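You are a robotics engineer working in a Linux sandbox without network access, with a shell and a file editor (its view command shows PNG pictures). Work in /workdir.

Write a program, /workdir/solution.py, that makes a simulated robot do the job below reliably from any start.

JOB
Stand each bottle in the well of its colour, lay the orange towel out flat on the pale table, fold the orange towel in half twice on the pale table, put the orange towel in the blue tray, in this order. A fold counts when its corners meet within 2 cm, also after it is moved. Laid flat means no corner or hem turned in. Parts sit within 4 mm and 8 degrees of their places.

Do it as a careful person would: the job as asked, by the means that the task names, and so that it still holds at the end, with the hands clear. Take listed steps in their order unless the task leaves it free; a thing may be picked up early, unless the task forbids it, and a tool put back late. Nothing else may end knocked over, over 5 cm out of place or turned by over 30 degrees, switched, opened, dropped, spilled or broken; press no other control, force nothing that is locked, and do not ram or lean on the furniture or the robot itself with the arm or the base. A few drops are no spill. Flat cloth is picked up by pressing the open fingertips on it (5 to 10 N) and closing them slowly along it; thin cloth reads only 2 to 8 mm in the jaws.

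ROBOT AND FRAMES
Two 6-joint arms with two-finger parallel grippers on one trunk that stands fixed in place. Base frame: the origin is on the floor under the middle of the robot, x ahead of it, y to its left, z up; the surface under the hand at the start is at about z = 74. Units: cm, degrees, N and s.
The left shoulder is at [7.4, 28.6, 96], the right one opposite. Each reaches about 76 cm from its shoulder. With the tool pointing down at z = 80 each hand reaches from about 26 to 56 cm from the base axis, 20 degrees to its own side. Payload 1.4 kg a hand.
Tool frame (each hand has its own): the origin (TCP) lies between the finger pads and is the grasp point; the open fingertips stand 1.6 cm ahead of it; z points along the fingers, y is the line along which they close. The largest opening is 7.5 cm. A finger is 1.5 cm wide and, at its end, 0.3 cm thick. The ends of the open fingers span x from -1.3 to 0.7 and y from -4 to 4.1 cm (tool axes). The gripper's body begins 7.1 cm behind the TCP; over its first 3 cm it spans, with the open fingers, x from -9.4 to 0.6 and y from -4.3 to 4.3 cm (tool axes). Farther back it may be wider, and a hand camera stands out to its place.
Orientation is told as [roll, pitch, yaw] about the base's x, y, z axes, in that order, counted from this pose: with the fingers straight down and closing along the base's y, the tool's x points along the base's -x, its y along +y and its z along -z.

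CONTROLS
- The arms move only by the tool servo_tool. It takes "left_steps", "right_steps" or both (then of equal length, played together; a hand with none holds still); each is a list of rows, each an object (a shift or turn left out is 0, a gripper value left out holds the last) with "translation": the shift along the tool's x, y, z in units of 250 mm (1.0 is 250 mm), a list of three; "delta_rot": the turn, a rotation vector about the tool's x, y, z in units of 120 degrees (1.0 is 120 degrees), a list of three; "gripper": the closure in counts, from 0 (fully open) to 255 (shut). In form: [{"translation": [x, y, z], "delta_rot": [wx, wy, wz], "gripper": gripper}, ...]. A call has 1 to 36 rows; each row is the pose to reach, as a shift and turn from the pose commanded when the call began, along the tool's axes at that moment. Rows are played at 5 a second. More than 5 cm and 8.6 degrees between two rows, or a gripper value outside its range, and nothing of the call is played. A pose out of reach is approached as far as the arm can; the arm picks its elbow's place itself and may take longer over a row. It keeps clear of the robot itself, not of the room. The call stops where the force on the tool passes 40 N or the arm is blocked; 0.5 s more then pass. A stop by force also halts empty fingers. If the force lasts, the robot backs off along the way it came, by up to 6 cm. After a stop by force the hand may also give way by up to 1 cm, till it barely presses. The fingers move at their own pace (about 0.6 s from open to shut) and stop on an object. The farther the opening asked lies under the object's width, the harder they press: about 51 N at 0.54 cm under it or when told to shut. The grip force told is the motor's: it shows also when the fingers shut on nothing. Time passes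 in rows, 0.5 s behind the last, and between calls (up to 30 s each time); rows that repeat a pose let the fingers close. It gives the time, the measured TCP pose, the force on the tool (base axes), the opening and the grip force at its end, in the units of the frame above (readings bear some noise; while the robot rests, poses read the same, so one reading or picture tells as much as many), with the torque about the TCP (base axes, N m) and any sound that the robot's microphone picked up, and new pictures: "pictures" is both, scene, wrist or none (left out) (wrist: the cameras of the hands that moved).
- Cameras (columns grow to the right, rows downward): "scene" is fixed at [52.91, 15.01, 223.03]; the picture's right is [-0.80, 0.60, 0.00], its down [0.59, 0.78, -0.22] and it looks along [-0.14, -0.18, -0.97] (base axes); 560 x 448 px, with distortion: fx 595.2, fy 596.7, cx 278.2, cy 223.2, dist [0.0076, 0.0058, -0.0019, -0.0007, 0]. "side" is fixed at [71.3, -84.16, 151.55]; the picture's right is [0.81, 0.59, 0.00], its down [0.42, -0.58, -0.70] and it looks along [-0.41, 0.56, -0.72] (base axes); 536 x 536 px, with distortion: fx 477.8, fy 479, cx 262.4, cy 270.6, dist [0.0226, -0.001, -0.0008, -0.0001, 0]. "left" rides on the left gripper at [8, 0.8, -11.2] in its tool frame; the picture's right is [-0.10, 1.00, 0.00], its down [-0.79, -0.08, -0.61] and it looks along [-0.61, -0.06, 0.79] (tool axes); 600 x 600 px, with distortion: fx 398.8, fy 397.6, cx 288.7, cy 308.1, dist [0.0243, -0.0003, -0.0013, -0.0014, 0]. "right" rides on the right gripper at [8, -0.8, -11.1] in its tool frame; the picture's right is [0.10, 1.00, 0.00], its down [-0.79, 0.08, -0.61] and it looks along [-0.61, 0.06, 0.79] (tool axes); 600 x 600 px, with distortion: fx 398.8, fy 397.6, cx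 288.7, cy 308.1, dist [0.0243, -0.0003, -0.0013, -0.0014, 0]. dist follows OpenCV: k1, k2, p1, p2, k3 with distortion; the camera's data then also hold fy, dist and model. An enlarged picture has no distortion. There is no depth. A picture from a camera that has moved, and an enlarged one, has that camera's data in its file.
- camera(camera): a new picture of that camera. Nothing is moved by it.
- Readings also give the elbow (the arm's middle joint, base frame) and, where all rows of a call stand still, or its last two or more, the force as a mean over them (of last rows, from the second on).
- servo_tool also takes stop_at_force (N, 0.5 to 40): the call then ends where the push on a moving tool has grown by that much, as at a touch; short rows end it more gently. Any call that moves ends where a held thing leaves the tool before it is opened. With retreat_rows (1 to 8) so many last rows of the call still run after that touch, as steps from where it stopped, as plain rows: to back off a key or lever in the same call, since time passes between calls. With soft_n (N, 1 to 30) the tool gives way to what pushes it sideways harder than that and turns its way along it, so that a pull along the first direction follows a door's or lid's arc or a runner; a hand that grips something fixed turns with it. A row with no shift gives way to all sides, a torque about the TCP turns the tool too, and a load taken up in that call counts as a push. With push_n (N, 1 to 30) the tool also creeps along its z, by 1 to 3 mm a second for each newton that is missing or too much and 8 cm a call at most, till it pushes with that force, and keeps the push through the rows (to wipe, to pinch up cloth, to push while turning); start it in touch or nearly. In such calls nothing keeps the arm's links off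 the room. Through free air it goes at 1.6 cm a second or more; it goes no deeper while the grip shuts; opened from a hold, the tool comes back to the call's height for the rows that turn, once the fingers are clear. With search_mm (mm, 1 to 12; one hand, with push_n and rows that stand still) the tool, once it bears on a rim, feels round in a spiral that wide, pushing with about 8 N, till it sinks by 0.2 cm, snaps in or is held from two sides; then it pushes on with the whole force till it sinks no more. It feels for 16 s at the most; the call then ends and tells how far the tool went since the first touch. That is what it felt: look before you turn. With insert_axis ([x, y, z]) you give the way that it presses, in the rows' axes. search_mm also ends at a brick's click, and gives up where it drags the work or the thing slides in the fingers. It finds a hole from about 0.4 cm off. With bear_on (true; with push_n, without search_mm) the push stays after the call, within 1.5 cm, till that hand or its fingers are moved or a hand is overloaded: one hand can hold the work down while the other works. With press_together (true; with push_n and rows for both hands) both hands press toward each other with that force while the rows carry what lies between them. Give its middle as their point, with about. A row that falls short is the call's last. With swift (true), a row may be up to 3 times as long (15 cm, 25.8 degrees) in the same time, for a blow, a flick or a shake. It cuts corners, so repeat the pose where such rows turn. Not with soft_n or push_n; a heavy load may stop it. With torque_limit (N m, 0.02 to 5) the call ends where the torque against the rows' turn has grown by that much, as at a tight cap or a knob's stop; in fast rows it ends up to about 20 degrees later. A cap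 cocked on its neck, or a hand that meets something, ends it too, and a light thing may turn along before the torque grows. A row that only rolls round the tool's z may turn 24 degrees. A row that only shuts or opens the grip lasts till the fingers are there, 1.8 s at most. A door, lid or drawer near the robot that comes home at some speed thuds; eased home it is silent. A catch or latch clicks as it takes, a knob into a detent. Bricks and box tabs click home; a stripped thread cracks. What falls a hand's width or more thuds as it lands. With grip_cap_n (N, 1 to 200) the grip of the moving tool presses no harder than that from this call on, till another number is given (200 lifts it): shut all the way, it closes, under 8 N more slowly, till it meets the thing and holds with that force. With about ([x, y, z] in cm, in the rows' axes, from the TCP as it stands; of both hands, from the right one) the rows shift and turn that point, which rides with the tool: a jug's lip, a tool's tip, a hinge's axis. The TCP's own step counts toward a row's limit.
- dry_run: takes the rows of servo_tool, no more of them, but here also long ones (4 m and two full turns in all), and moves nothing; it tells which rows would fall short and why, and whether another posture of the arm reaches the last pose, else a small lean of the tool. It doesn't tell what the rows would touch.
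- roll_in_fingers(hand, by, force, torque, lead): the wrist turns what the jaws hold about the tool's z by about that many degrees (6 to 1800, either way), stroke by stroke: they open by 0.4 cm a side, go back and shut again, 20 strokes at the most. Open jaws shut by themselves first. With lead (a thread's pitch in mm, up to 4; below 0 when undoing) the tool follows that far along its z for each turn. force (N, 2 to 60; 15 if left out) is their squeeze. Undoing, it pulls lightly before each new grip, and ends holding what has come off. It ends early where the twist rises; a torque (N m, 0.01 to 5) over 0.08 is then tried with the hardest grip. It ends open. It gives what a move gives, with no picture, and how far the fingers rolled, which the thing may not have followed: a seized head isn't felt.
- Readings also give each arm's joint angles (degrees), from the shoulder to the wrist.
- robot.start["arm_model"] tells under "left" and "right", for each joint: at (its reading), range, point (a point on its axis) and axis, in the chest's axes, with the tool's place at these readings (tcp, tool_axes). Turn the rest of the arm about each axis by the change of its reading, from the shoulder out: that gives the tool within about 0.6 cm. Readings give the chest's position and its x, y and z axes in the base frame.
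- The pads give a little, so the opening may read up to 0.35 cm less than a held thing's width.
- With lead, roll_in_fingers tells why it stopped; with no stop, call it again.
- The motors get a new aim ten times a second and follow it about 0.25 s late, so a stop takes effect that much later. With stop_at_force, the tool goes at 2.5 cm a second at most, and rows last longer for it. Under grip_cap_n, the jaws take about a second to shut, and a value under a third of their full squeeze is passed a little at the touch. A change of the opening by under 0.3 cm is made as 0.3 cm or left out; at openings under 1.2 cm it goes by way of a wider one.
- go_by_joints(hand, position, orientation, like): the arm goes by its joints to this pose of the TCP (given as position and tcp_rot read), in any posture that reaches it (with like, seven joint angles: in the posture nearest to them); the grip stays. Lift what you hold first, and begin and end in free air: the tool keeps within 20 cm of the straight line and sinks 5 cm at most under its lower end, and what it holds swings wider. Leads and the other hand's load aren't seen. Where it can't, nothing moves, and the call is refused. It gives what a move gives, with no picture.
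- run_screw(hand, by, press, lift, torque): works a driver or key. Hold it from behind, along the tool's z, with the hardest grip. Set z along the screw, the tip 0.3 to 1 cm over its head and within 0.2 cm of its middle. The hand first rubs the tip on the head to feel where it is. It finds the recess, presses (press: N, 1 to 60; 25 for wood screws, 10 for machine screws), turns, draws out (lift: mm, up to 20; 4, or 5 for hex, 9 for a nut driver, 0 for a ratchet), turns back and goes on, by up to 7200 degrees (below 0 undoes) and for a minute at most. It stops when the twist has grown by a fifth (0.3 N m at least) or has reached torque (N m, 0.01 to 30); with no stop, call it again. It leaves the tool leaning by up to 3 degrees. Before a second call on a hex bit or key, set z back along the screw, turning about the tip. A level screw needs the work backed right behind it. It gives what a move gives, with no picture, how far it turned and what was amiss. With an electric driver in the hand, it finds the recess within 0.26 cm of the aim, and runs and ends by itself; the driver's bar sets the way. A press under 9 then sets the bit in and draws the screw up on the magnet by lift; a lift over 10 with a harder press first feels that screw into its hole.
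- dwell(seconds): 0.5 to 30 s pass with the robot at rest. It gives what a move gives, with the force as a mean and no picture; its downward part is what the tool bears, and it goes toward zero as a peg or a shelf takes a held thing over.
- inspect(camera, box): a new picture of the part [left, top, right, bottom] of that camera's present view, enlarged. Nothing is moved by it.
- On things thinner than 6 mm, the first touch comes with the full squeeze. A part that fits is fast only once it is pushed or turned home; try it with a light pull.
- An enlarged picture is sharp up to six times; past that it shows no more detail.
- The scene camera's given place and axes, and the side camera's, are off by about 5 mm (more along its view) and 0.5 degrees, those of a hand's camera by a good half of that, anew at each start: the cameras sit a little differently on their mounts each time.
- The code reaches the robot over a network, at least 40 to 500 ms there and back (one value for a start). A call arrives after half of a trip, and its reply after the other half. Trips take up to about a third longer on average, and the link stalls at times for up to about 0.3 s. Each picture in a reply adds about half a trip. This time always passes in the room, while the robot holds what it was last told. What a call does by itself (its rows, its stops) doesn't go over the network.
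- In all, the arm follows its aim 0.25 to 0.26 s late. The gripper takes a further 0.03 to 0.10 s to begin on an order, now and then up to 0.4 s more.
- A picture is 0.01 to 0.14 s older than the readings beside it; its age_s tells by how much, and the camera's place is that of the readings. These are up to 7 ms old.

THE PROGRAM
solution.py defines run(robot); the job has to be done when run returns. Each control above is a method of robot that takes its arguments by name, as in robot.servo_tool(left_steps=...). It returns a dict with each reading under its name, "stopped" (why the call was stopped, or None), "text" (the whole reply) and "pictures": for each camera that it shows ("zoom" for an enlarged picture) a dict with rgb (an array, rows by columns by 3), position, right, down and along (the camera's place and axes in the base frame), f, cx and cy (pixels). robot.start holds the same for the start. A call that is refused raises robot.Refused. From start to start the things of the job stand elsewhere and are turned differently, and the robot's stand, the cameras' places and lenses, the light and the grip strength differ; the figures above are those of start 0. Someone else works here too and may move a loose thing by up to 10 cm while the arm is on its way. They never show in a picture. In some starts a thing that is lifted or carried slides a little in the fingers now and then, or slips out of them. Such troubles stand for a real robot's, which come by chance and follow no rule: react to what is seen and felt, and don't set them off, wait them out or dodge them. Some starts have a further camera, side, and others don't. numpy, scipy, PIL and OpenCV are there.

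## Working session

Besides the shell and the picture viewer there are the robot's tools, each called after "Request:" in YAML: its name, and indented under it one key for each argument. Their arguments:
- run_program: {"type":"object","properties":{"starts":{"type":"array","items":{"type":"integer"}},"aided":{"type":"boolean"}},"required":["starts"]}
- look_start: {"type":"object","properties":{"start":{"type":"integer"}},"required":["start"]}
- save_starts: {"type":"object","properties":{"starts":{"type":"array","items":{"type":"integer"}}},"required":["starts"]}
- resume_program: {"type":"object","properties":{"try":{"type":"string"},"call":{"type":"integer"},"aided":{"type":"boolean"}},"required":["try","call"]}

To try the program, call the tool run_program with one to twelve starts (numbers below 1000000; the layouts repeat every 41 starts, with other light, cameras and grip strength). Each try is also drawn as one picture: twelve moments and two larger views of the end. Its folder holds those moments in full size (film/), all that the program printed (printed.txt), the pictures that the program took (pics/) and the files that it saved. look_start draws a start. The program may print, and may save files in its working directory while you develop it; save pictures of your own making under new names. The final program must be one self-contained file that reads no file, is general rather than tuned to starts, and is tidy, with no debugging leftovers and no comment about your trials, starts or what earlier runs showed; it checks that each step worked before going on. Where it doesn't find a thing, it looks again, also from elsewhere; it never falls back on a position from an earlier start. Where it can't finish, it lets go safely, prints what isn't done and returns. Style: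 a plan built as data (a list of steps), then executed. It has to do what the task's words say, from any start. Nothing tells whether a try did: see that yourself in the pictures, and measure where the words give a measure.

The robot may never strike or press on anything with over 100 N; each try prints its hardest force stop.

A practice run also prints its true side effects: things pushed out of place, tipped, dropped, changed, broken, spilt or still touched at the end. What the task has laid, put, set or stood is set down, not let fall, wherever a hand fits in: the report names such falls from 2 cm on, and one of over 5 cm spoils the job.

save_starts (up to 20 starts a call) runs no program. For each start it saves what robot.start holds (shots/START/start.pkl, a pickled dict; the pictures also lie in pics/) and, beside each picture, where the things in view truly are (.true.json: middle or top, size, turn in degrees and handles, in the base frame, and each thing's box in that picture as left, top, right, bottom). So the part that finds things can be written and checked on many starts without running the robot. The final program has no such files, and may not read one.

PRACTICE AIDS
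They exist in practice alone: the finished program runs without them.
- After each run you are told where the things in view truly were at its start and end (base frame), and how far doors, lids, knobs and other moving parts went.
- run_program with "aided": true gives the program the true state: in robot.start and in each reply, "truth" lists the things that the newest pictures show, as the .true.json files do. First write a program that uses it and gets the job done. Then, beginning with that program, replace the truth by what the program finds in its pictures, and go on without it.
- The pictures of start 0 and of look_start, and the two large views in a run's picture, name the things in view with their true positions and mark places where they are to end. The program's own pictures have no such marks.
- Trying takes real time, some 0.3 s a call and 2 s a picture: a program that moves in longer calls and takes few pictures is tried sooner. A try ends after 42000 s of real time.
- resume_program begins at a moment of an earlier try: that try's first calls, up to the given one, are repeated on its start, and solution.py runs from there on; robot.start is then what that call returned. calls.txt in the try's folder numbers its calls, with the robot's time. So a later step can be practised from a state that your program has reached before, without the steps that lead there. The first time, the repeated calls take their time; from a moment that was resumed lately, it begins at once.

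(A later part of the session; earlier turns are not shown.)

```bash
cd /workdir; ls runs; cut -c1-200 runs/006_start1/log.txt | grep -v 'mv' | head -30
```

```text
003_start0
004_start0
004_start1
004_start18
004_start22
004_start27
004_start4
004_start5
004_start8
005_start5
006_start1
006_start18
006_start22
006_start27
006_start3
006_start7
[9 8s] calibration [1, 1] [-0.62 -0.5  -0.06 -0.23] cost 2.72
[12 11s] calibration [2, 2] [-0.37 -0.66 -0.26 -0.36] cost 13.3
[15 15s] calibration [3, 3] [-0.2  -0.59 -0.18 -0.02] cost 22.17
[18 19s] calibration [4, 4] [-0.33 -0.61 -0.13  0.01] cost 28.2
[21 23s] calibration [5, 5] [-0.3  -0.61 -0.03 -0.03] cost 32.27
[21 23s] cpu 6.13
[26 29s] corners [[54.3, -11.2, 74.3], [49.4, -0.2, 74.3], [42.5, 0.2, 75.2], [36.4, -21.6, 74.3]] 0.23
[32 50s] corners [[46.0, -14.4, 96.9], [49.4, -11.6, 91.4], [54.9, -10.8, 123.7], [48.7, -13.6, 132.3]] 0.11
[35 54s] corners [[30.8, -23.1, 74.3], [45.0, -17.8, 74.3], [38.6, -25.3, 92.6], [28.1, -27.8, 107.6]] 0.15
[43 68s] corners [[32.3, -34.5, 74.4], [40.1, -21.6, 74.3], [54.5, -43.3, 87.9], [44.1, -43.2, 103.8]] 0.26
[47 73s] corners [[32.2, -34.5, 74.4], [40.2, -21.8, 74.3], [48.4, -46.4, 79.1], [25.5, -43.0, 82.4]] 0.3
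[52 77s] corners [[32.2, -34.4, 74.4], [40.2, -21.8, 74.3], [48.5, -46.3, 79.2], [25.9, -43.3, 74.7]] 0.32
[60 94s] corners [[35.9, -27.8, 124.4], [35.5, -28.1, 102.1], [40.2, -23.9, 76.8], [34.0, -37.4, 88.2]] 0.12
[65 105s] corners [[20.5, -28.3, 77.1], [44.3, -29.0, 74.3], [66.0, -20.9, 74.3], [56.6, -27.0, 74.3]] 0.5
[70 109s] corners [[20.9, -27.9, 75.5], [44.3, -29.0, 74.3], [66.0, -20.9, 74.3], [56.6, -27.0, 74.3]] 0.52
```

```bash
cd /workdir; for s in 1 3 7 22 27; do echo == $s; grep -E 'push_n|stop_at|cost.*' runs/006_start$s/log.txt | grep -v 'calibration \[[1-4]'| cut -c1-150; done; grep corners runs/006_start22/log.txt; ls runs/006_start22/pics | grep png | tail -22 | tr '\n' ' '; cat > dev/v.py <<'E'
#!/usr/bin/env python3
# v.py run cols size first last [name]: views from views.pkl
import sys,glob,cv2
sys.path.insert(0,'/workdir/dev')
from common import *
def views(run):
    import sol
    out=[]
    with open(f'/workdir/runs/{run}/views.pkl','rb') as f:
        while True:
            try: d=pickle.load(f)
            except EOFError: break
            v=sol.View(cv2.imdecode(d['jpg'],1),d['K'],sol.Pose(*d['pose']));v.balance=d['balance'];v.n=d['n'];v.name=d['name'];v.truth=d['truth'];v.tools={h:sol.Pose(*p) for h,p in d['tools'].items()};v.openings=d['openings'];out.append(v)
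    return out
if __name__=='__main__':
    a=sys.argv;V=[v for v in views(a[1]) if int(a[4])<=v.n<=int(a[5]) and (len(a)<7 or v.name in a[6:])]
    montage([v.rgb for v in V],int(a[2]),'/workdir/viz/a.jpg',[v.n for v in V],int(a[3]));print(len(V))
E
chmod +x dev/v.py; dev/m.py 006_start22 5 340 '0[3-9]*_side' '0[3-9]*_zoom' '0[3-9]*_left' '0[3-9]*_right'
```

```text
== 1
[21 23s] calibration [5, 5] [-0.3  -0.61 -0.03 -0.03] cost 32.27
[28 37s]    mv r tip [ 37.81 -20.38  74.36] err [ 0.04 -0.21  1.85] 0.35 F [-0.2  0.8  2.7] w 4.0 {'stop_at_force': 6} stopped in row 6 (right hand): 
[29 45s]    mv r tip [ 37.74 -20.74  74.31] err [-0.06 -0.34 -0.04] 1.5 F [2.1 0.1 6.9] w 0.55 {'push_n': 5}  
[38 60s]    mv l tip [ 43.08 -19.27  75.45] err [-0.28 -0.3   2.94] 0.62 F [ 1.1 -1.8  0.7] w 3.99 {'stop_at_force': 6} stopped in row 4 (left hand): 
[39 63s]    mv l tip [ 43.43 -19.42  74.91] err [ 0.35 -0.16 -0.54] 0.26 F [-2.   2.8  0.9] w 0.0 {'push_n': 5}  
[55 82s]    mv r tip [ 33.89 -35.35  74.2 ] err [-0.01  0.07  1.69] 0.37 F [-0.1 -0.9  3.1] w 3.95 {'stop_at_force': 6} stopped in row 6 (right hand):
[56 89s]    mv r tip [ 34.01 -35.09  74.1 ] err [ 0.11  0.24 -0.1 ] 1.16 F [ 1.1 -0.1  8.1] w 0.69 {'push_n': 5}  
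== 3
[21 22s] calibration [5, 5] [1.78 1.02 2.17 0.08] cost 59.29
[28 35s]    mv r tip [ 27.4  -32.02  73.82] err [-0.2  -0.53  1.34] 1.03 F [-1.5  0.8  1.6] w 4.0 {'stop_at_force': 6} stopped in row 7 (right hand): 
[29 38s]    mv r tip [ 27.41 -32.01  73.8 ] err [-0.02  0.01 -0.02] 0.98 F [-0.6 -0.4  4.5] w 0.15 {'push_n': 5}  
[38 52s]    mv l tip [ 39.29 -19.36  76.01] err [ 0.18 -0.09  3.53] 0.89 F [ 1.  -2.4  2. ] w 4.0 {'stop_at_force': 6} stopped in row 4 (left hand): t
[39 54s]    mv l tip [ 39.53 -19.89  75.11] err [ 0.22 -0.54 -0.89] 0.98 F [-2.6  3.7  2.5] w 0.0 {'push_n': 5}  
[55 74s]    mv r tip [ 39.27 -37.9   76.28] err [-0.76 -0.82  3.84] 3.04 F [ 0.8 -0.1  0.6] w 4.05 {'stop_at_force': 6} stopped in row 3 (right hand):
[56 77s]    mv r tip [ 39.01 -38.    76.09] err [-0.27 -0.09 -0.18] 3.79 F [-2.9  0.1  6.9] w 0.88 {'push_n': 5}  
== 7
[21 25s] calibration [5, 5] [ 2.6   0.32  0.19 -0.84] cost 42.21
[28 37s]    mv r tip [ 31.61 -20.63  74.4 ] err [-0.2 -0.1  1.9] 0.68 F [0.8 1.4 2.6] w 4.0 {'stop_at_force': 6} stopped in row 6 (right hand): the fo
[29 40s]    mv r tip [ 31.68 -20.93  74.32] err [ 0.06 -0.29 -0.08] 0.63 F [ 1.3 -0.8  8.1] w 0.0 {'push_n': 5}  
[38 56s]    mv l tip [45.62 -5.38 74.65] err [-0.02 -0.07  2.15] 1.08 F [-0.4  0.7  2.5] w 4.0 {'stop_at_force': 6} stopped in row 6 (left hand): the 
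[39 63s]    mv l tip [46.55 -5.88 74.63] err [ 0.89 -0.48 -0.06] 2.78 F [-0.6  1.8  6.2] w 0.76 {'push_n': 5}  
[55 84s]    mv r tip [36.87 -6.7  87.53] err [ -2.82 -11.41  10.71] 16.99 F [-1.6 -0.2 -0.6] w 4.0 {'stop_at_force': 6}  ['right hand out of reach, ap
== 22
[21 23s] calibration [5, 5] [-2.   -0.39 -0.38 -0.53] cost 47.53
[28 37s]    mv r tip [ 34.45 -22.59  74.72] err [-0.04 -0.09  2.27] 0.66 F [1.1 1.4 2.9] w 3.99 {'stop_at_force': 6} stopped in row 6 (right hand): th
[29 49s]    mv r tip [ 34.6  -22.9   74.64] err [ 0.17 -0.27 -0.07] 1.49 F [0.7 0.5 6.5] w 0.69 {'push_n': 5}  
[38 64s]    mv l tip [ 48.88 -18.79  75.64] err [-0.21  0.08  3.16] 0.5 F [-3.7  3.9  0.9] w 3.99 {'stop_at_force': 6} stopped in row 3 (left hand): t
[39 72s]    mv l tip [ 50.85 -20.87  74.48] err [ 1.87 -2.   -1.12] 2.7 F [-3.1  3.   5.6] w 0.25 {'push_n': 5}  
[55 95s]    mv r tip [40.76 -7.36 74.14] err [-0.32 -0.55  1.63] 0.62 F [1.2 0.  2. ] w 3.97 {'stop_at_force': 6} stopped in row 30 (right hand): the 
[56 103s]    mv r tip [40.7  -7.13 73.98] err [-0.03  0.24 -0.16] 0.8 F [1.6 0.6 7.2] w 0.63 {'push_n': 5}  
== 27
[21 29s] calibration [5, 5] [ 0.06 -0.69  0.51 -0.09] cost 26.08
[28 44s]    mv r tip [ 31.05 -16.2   74.4 ] err [-0.21  0.18  1.91] 0.32 F [1.  1.  2.3] w 4.02 {'stop_at_force': 6} stopped in row 6 (right hand): th
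[29 48s]    mv r tip [ 30.78 -16.52  74.37] err [-0.27 -0.29 -0.03] 1.12 F [0.2 0.2 9.4] w 0.27 {'push_n': 5}  
[38 66s]    mv l tip [38.03 -9.22 74.73] err [-0.04 -0.15  2.24] 0.35 F [ 2.4 -3.4  1.8] w 3.98 {'stop_at_force': 6} stopped in row 6 (left hand): the
[39 68s]    mv l tip [37.59 -8.68 74.49] err [-0.42  0.52 -0.25] 1.65 F [ 2.1 -0.4  7. ] w 0.0 {'push_n': 5}  
[55 90s]    mv r tip [ 50.91 -25.02  75.29] err [ 0.35 -0.17  2.78] 1.17 F [2.8 0.3 2.5] w 3.98 {'stop_at_force': 6} stopped in row 5 (right hand): th
[56 98s]    mv r tip [ 51.07 -25.15  75.  ] err [ 0.15 -0.12 -0.29] 1.37 F [-1.1  0.4  5.7] w 0.62 {'push_n': 5}  
[26 29s] corners [[52.0, -13.4, 74.3], [46.7, -2.8, 74.3], [36.7, -0.6, 77.9], [33.2, -24.0, 74.3]] 0.27
[32 54s] corners [[48.2, -13.5, 98.9], [59.1, -8.6, 91.6], [49.2, -15.1, 115.9], [47.7, -11.9, 129.5]] 0.15
[35 58s] corners [[33.7, -24.7, 74.3], [50.9, -18.0, 74.3], [31.5, -29.4, 86.7], [27.7, -25.2, 104.3]] 0.18
[43 76s] corners [[46.2, -12.9, 81.4], [47.4, 3.4, 104.4], [44.4, -32.3, 85.3], [43.8, -39.3, 100.9]] 0.2
[47 81s] corners [[41.9, -13.0, 74.3], [28.6, 4.2, 81.6], [36.1, -31.1, 74.3], [25.0, -40.3, 83.2]] 0.33
[52 85s] corners [[43.1, -6.5, 74.3], [28.0, 5.6, 81.7], [31.7, -22.1, 74.3], [32.2, -28.7, 74.3]] 0.42
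[60 108s] corners [[39.9, -27.1, 125.6], [38.6, -1.7, 125.6], [37.8, 0.5, 81.1], [41.9, -28.3, 81.2]] 0.11
[65 118s] corners [[25.7, -27.3, 75.8], [23.9, -3.0, 75.8], [62.2, -0.1, 74.3], [61.9, -30.0, 74.3]] 0.91
[70 125s] corners [[23.4, -28.7, 77.4], [22.5, -1.4, 77.5], [62.2, -0.1, 74.3], [61.9, -30.0, 74.3]] 0.92
028_zoom.png 029_zoom.png 030_zoom.png 036_right.png 038_zoom.png 040_side.png 042_zoom.png 043_side.png 049_left.png 052_zoom.png 053_side.png 057_zoom.png 058_side.png 063_zoom.png 064_side.png 070_right.png 073_zoom.png 074_side.png 080_zoom.png 081_side.png 086_zoom.png 087_side.png 20 pictures
```

View /workdir/viz/a.jpg

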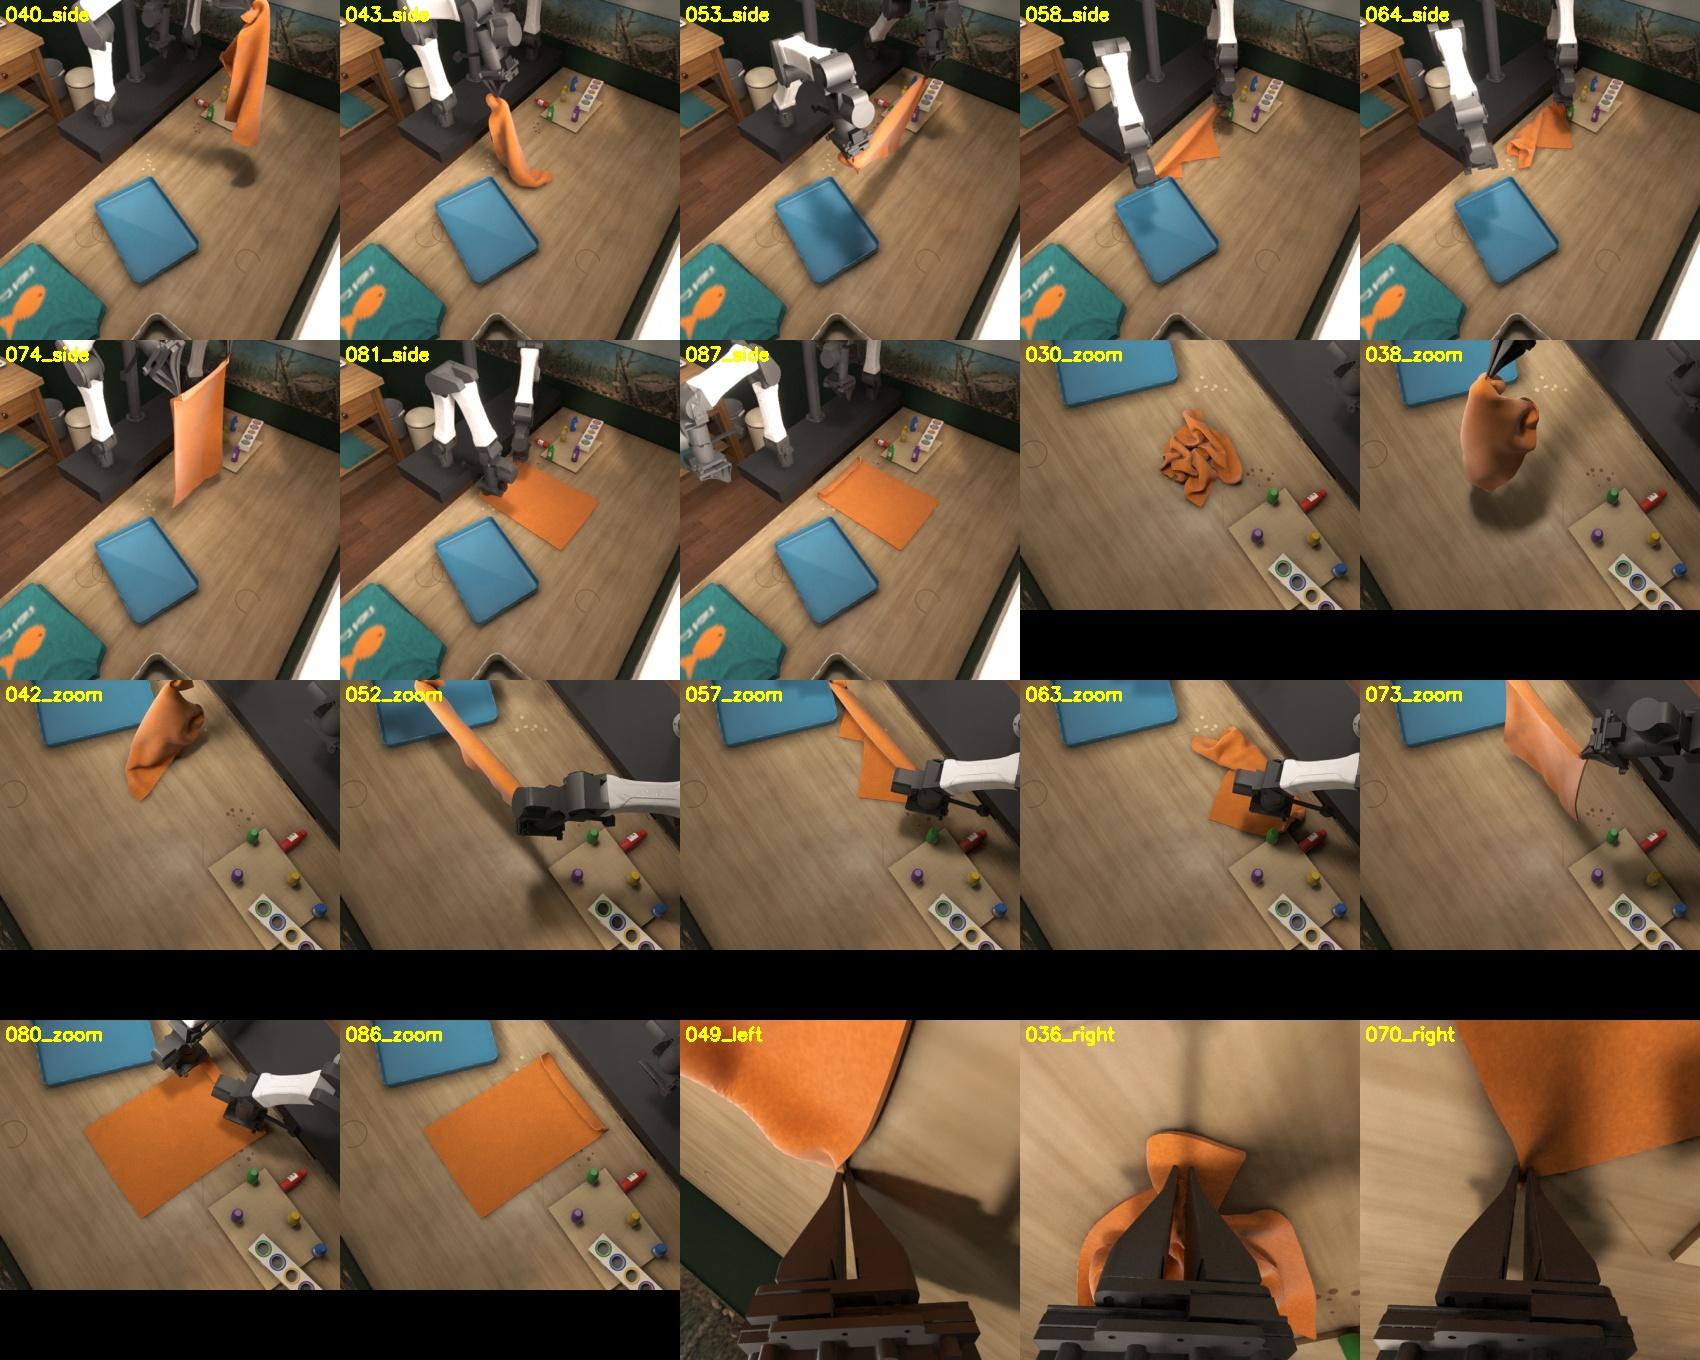

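```bash
cd /workdir
cat > dev/col.py <<'E'
from sol import *
from common import load,truth as TR,montage
import pickle
pts={}
def add(n,v,P,cam):
    ok=v.shows(P,2)
    if ok.any():
        c=sample(blurred(v.rgb,.7),v.pixel(P[ok]))*v.balance
        pts.setdefault((cam,n),[]).append(c)
from v import views
for s in (1,3,7,22,27):
    V=views(f'006_start{s}');T=TR(s)
    for v in V:
        if v.n>26 or (v.n<24 and v.name=='scene'): continue
        cam='scene' if v.name=='scene' else 'hand'
        c=(blurred(v.rgb,.8)*v.balance).reshape(-1,3);pts.setdefault(cam,[]).append(c)
for s in range(30):
    d=load(s)
    for cam in('left','right','scene'):
        v=View.of(d['pictures'][cam]);w=wood_grain(v,45 if cam!='scene' else 300)[2]
        pts['hand' if cam!='scene' else cam].append((blurred(v.rgb,.8)*WOOD/w).reshape(-1,3)[::2])
ims=[]
for cam in('scene','hand'):
    c=np.vstack(pts[cam])+8;c=c[c.max(1)>50]
    a,b=np.log(c[:,0]/c[:,1]),np.log(c[:,1]/c[:,2])
    H=np.histogram2d(-b,a,bins=350,range=[[-2,1.5],[-1.75,1.75]])[0]
    im=cv2.applyColorMap(np.clip(np.log1p(H)*30,0,255).astype(np.uint8),cv2.COLORMAP_INFERNO)[...,::-1];im=cv2.resize(im,None,fx=2,fy=2)
    for t in np.arange(-1.5,2,.5):
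        x=int((t+1.75)*200);y=int((2-t)*200);cv2.line(im,(x,0),(x,700),(70,70,70));cv2.line(im,(0,y),(700,y),(70,70,70));cv2.putText(im,str(t),(x,690),0,.4,(255,255,255));cv2.putText(im,str(t),(0,y),0,.4,(255,255,255))
    ims.append(im)
montage(ims,2,'../viz/a.jpg')
ims=[]
for s in (1,3,7,22,27):
    v=[v for v in views(f'006_start{s}') if v.n==25][0];g=Grid.around(np.array(TR(s)['small project board']['centre']),20,.1)
    ims.append(np.clip(v.from_above(v.rgb,g,74.9)*v.balance,0,255).astype(np.uint8))
montage(ims[1:],4,'../viz/b.jpg')
E
cd dev; python3 col.py
```

```text
(no output)
```

View /workdir/viz/a.jpg

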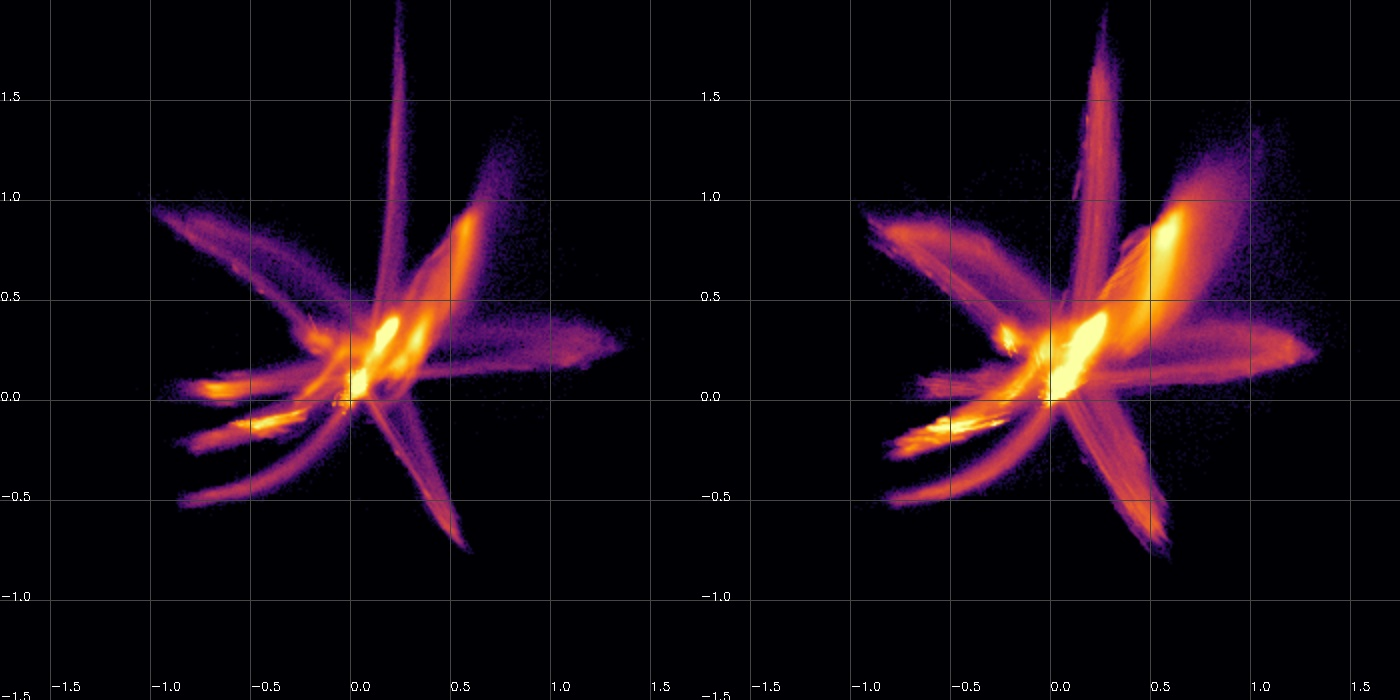

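View /workdir/viz/b.jpg

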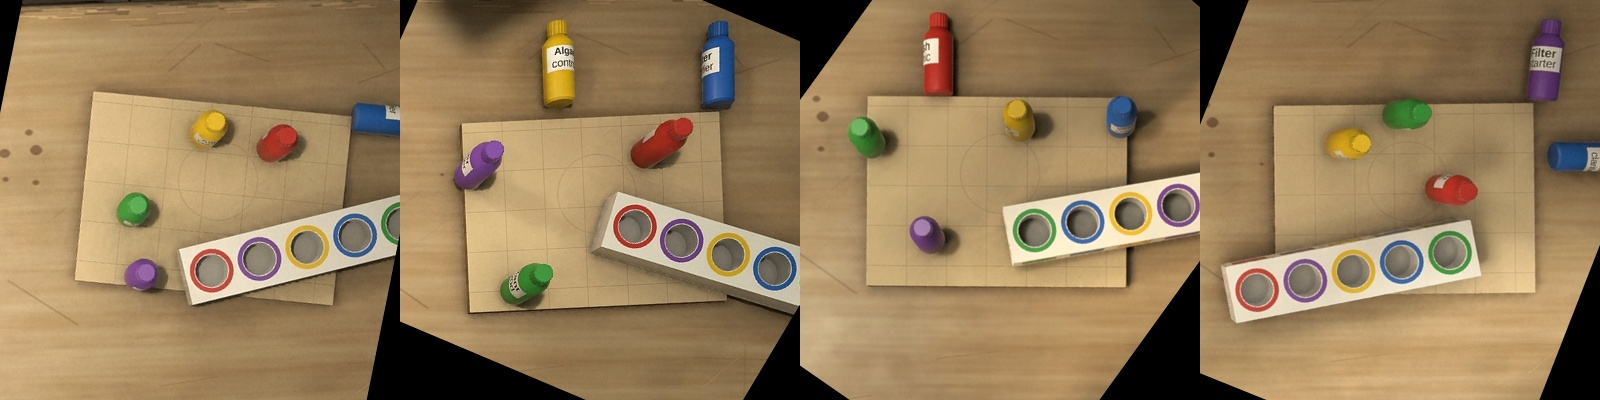

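```bash
cd /workdir && ls && wc -l src/*.py dev/*.py && cat dev/build.py
```

```text
dev
pics
runs
shots
solution.py
src
start0
viz
   32 src/dbg.py
   22 src/e1.py
   22 src/e2.py
   26 src/e3.py
   74 src/lib0.py
  635 src/p1_base.py
   57 src/t1.py
    9 dev/a.py
   10 dev/build.py
   28 dev/c1.py
   79 dev/c2.py
   45 dev/c3.py
   36 dev/col.py
   18 dev/common.py
   23 dev/g.py
   19 dev/g2.py
   21 dev/kin.py
   11 dev/m.py
  645 dev/sol.py
   17 dev/v.py
 1829 total
import sys,glob,re
src=''.join(open(f).read() for f in sorted(glob.glob('/workdir/src/p[0-9]*.py')))
if sys.argv[1:]==['final']:
    src=''.join(l for l in src.splitlines(True) if not l.rstrip().endswith('#dbg')).rstrip()+'\n'
else:
    open('/workdir/dev/sol.py','w').write(src+'\ndef dbg(*a):\n    if VERBOSE: print(*a)\nVERBOSE=False\ndef dbg_img(*a): pass\ndef dbg_view(*a): pass\ndef dbg_move(*a): pass\ndef truth(n): return None\ndef save_cal(r): pass\nnp.set_printoptions(precision=2,suppress=True,linewidth=200)\n')
    src+=open('/workdir/src/dbg.py').read()
    for t in sys.argv[1:]: src+=open(f'/workdir/src/{t}.py').read()
compile(src,'solution.py','exec')
open('/workdir/solution.py','w').write(src);print(len(src.splitlines()),'lines')
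```

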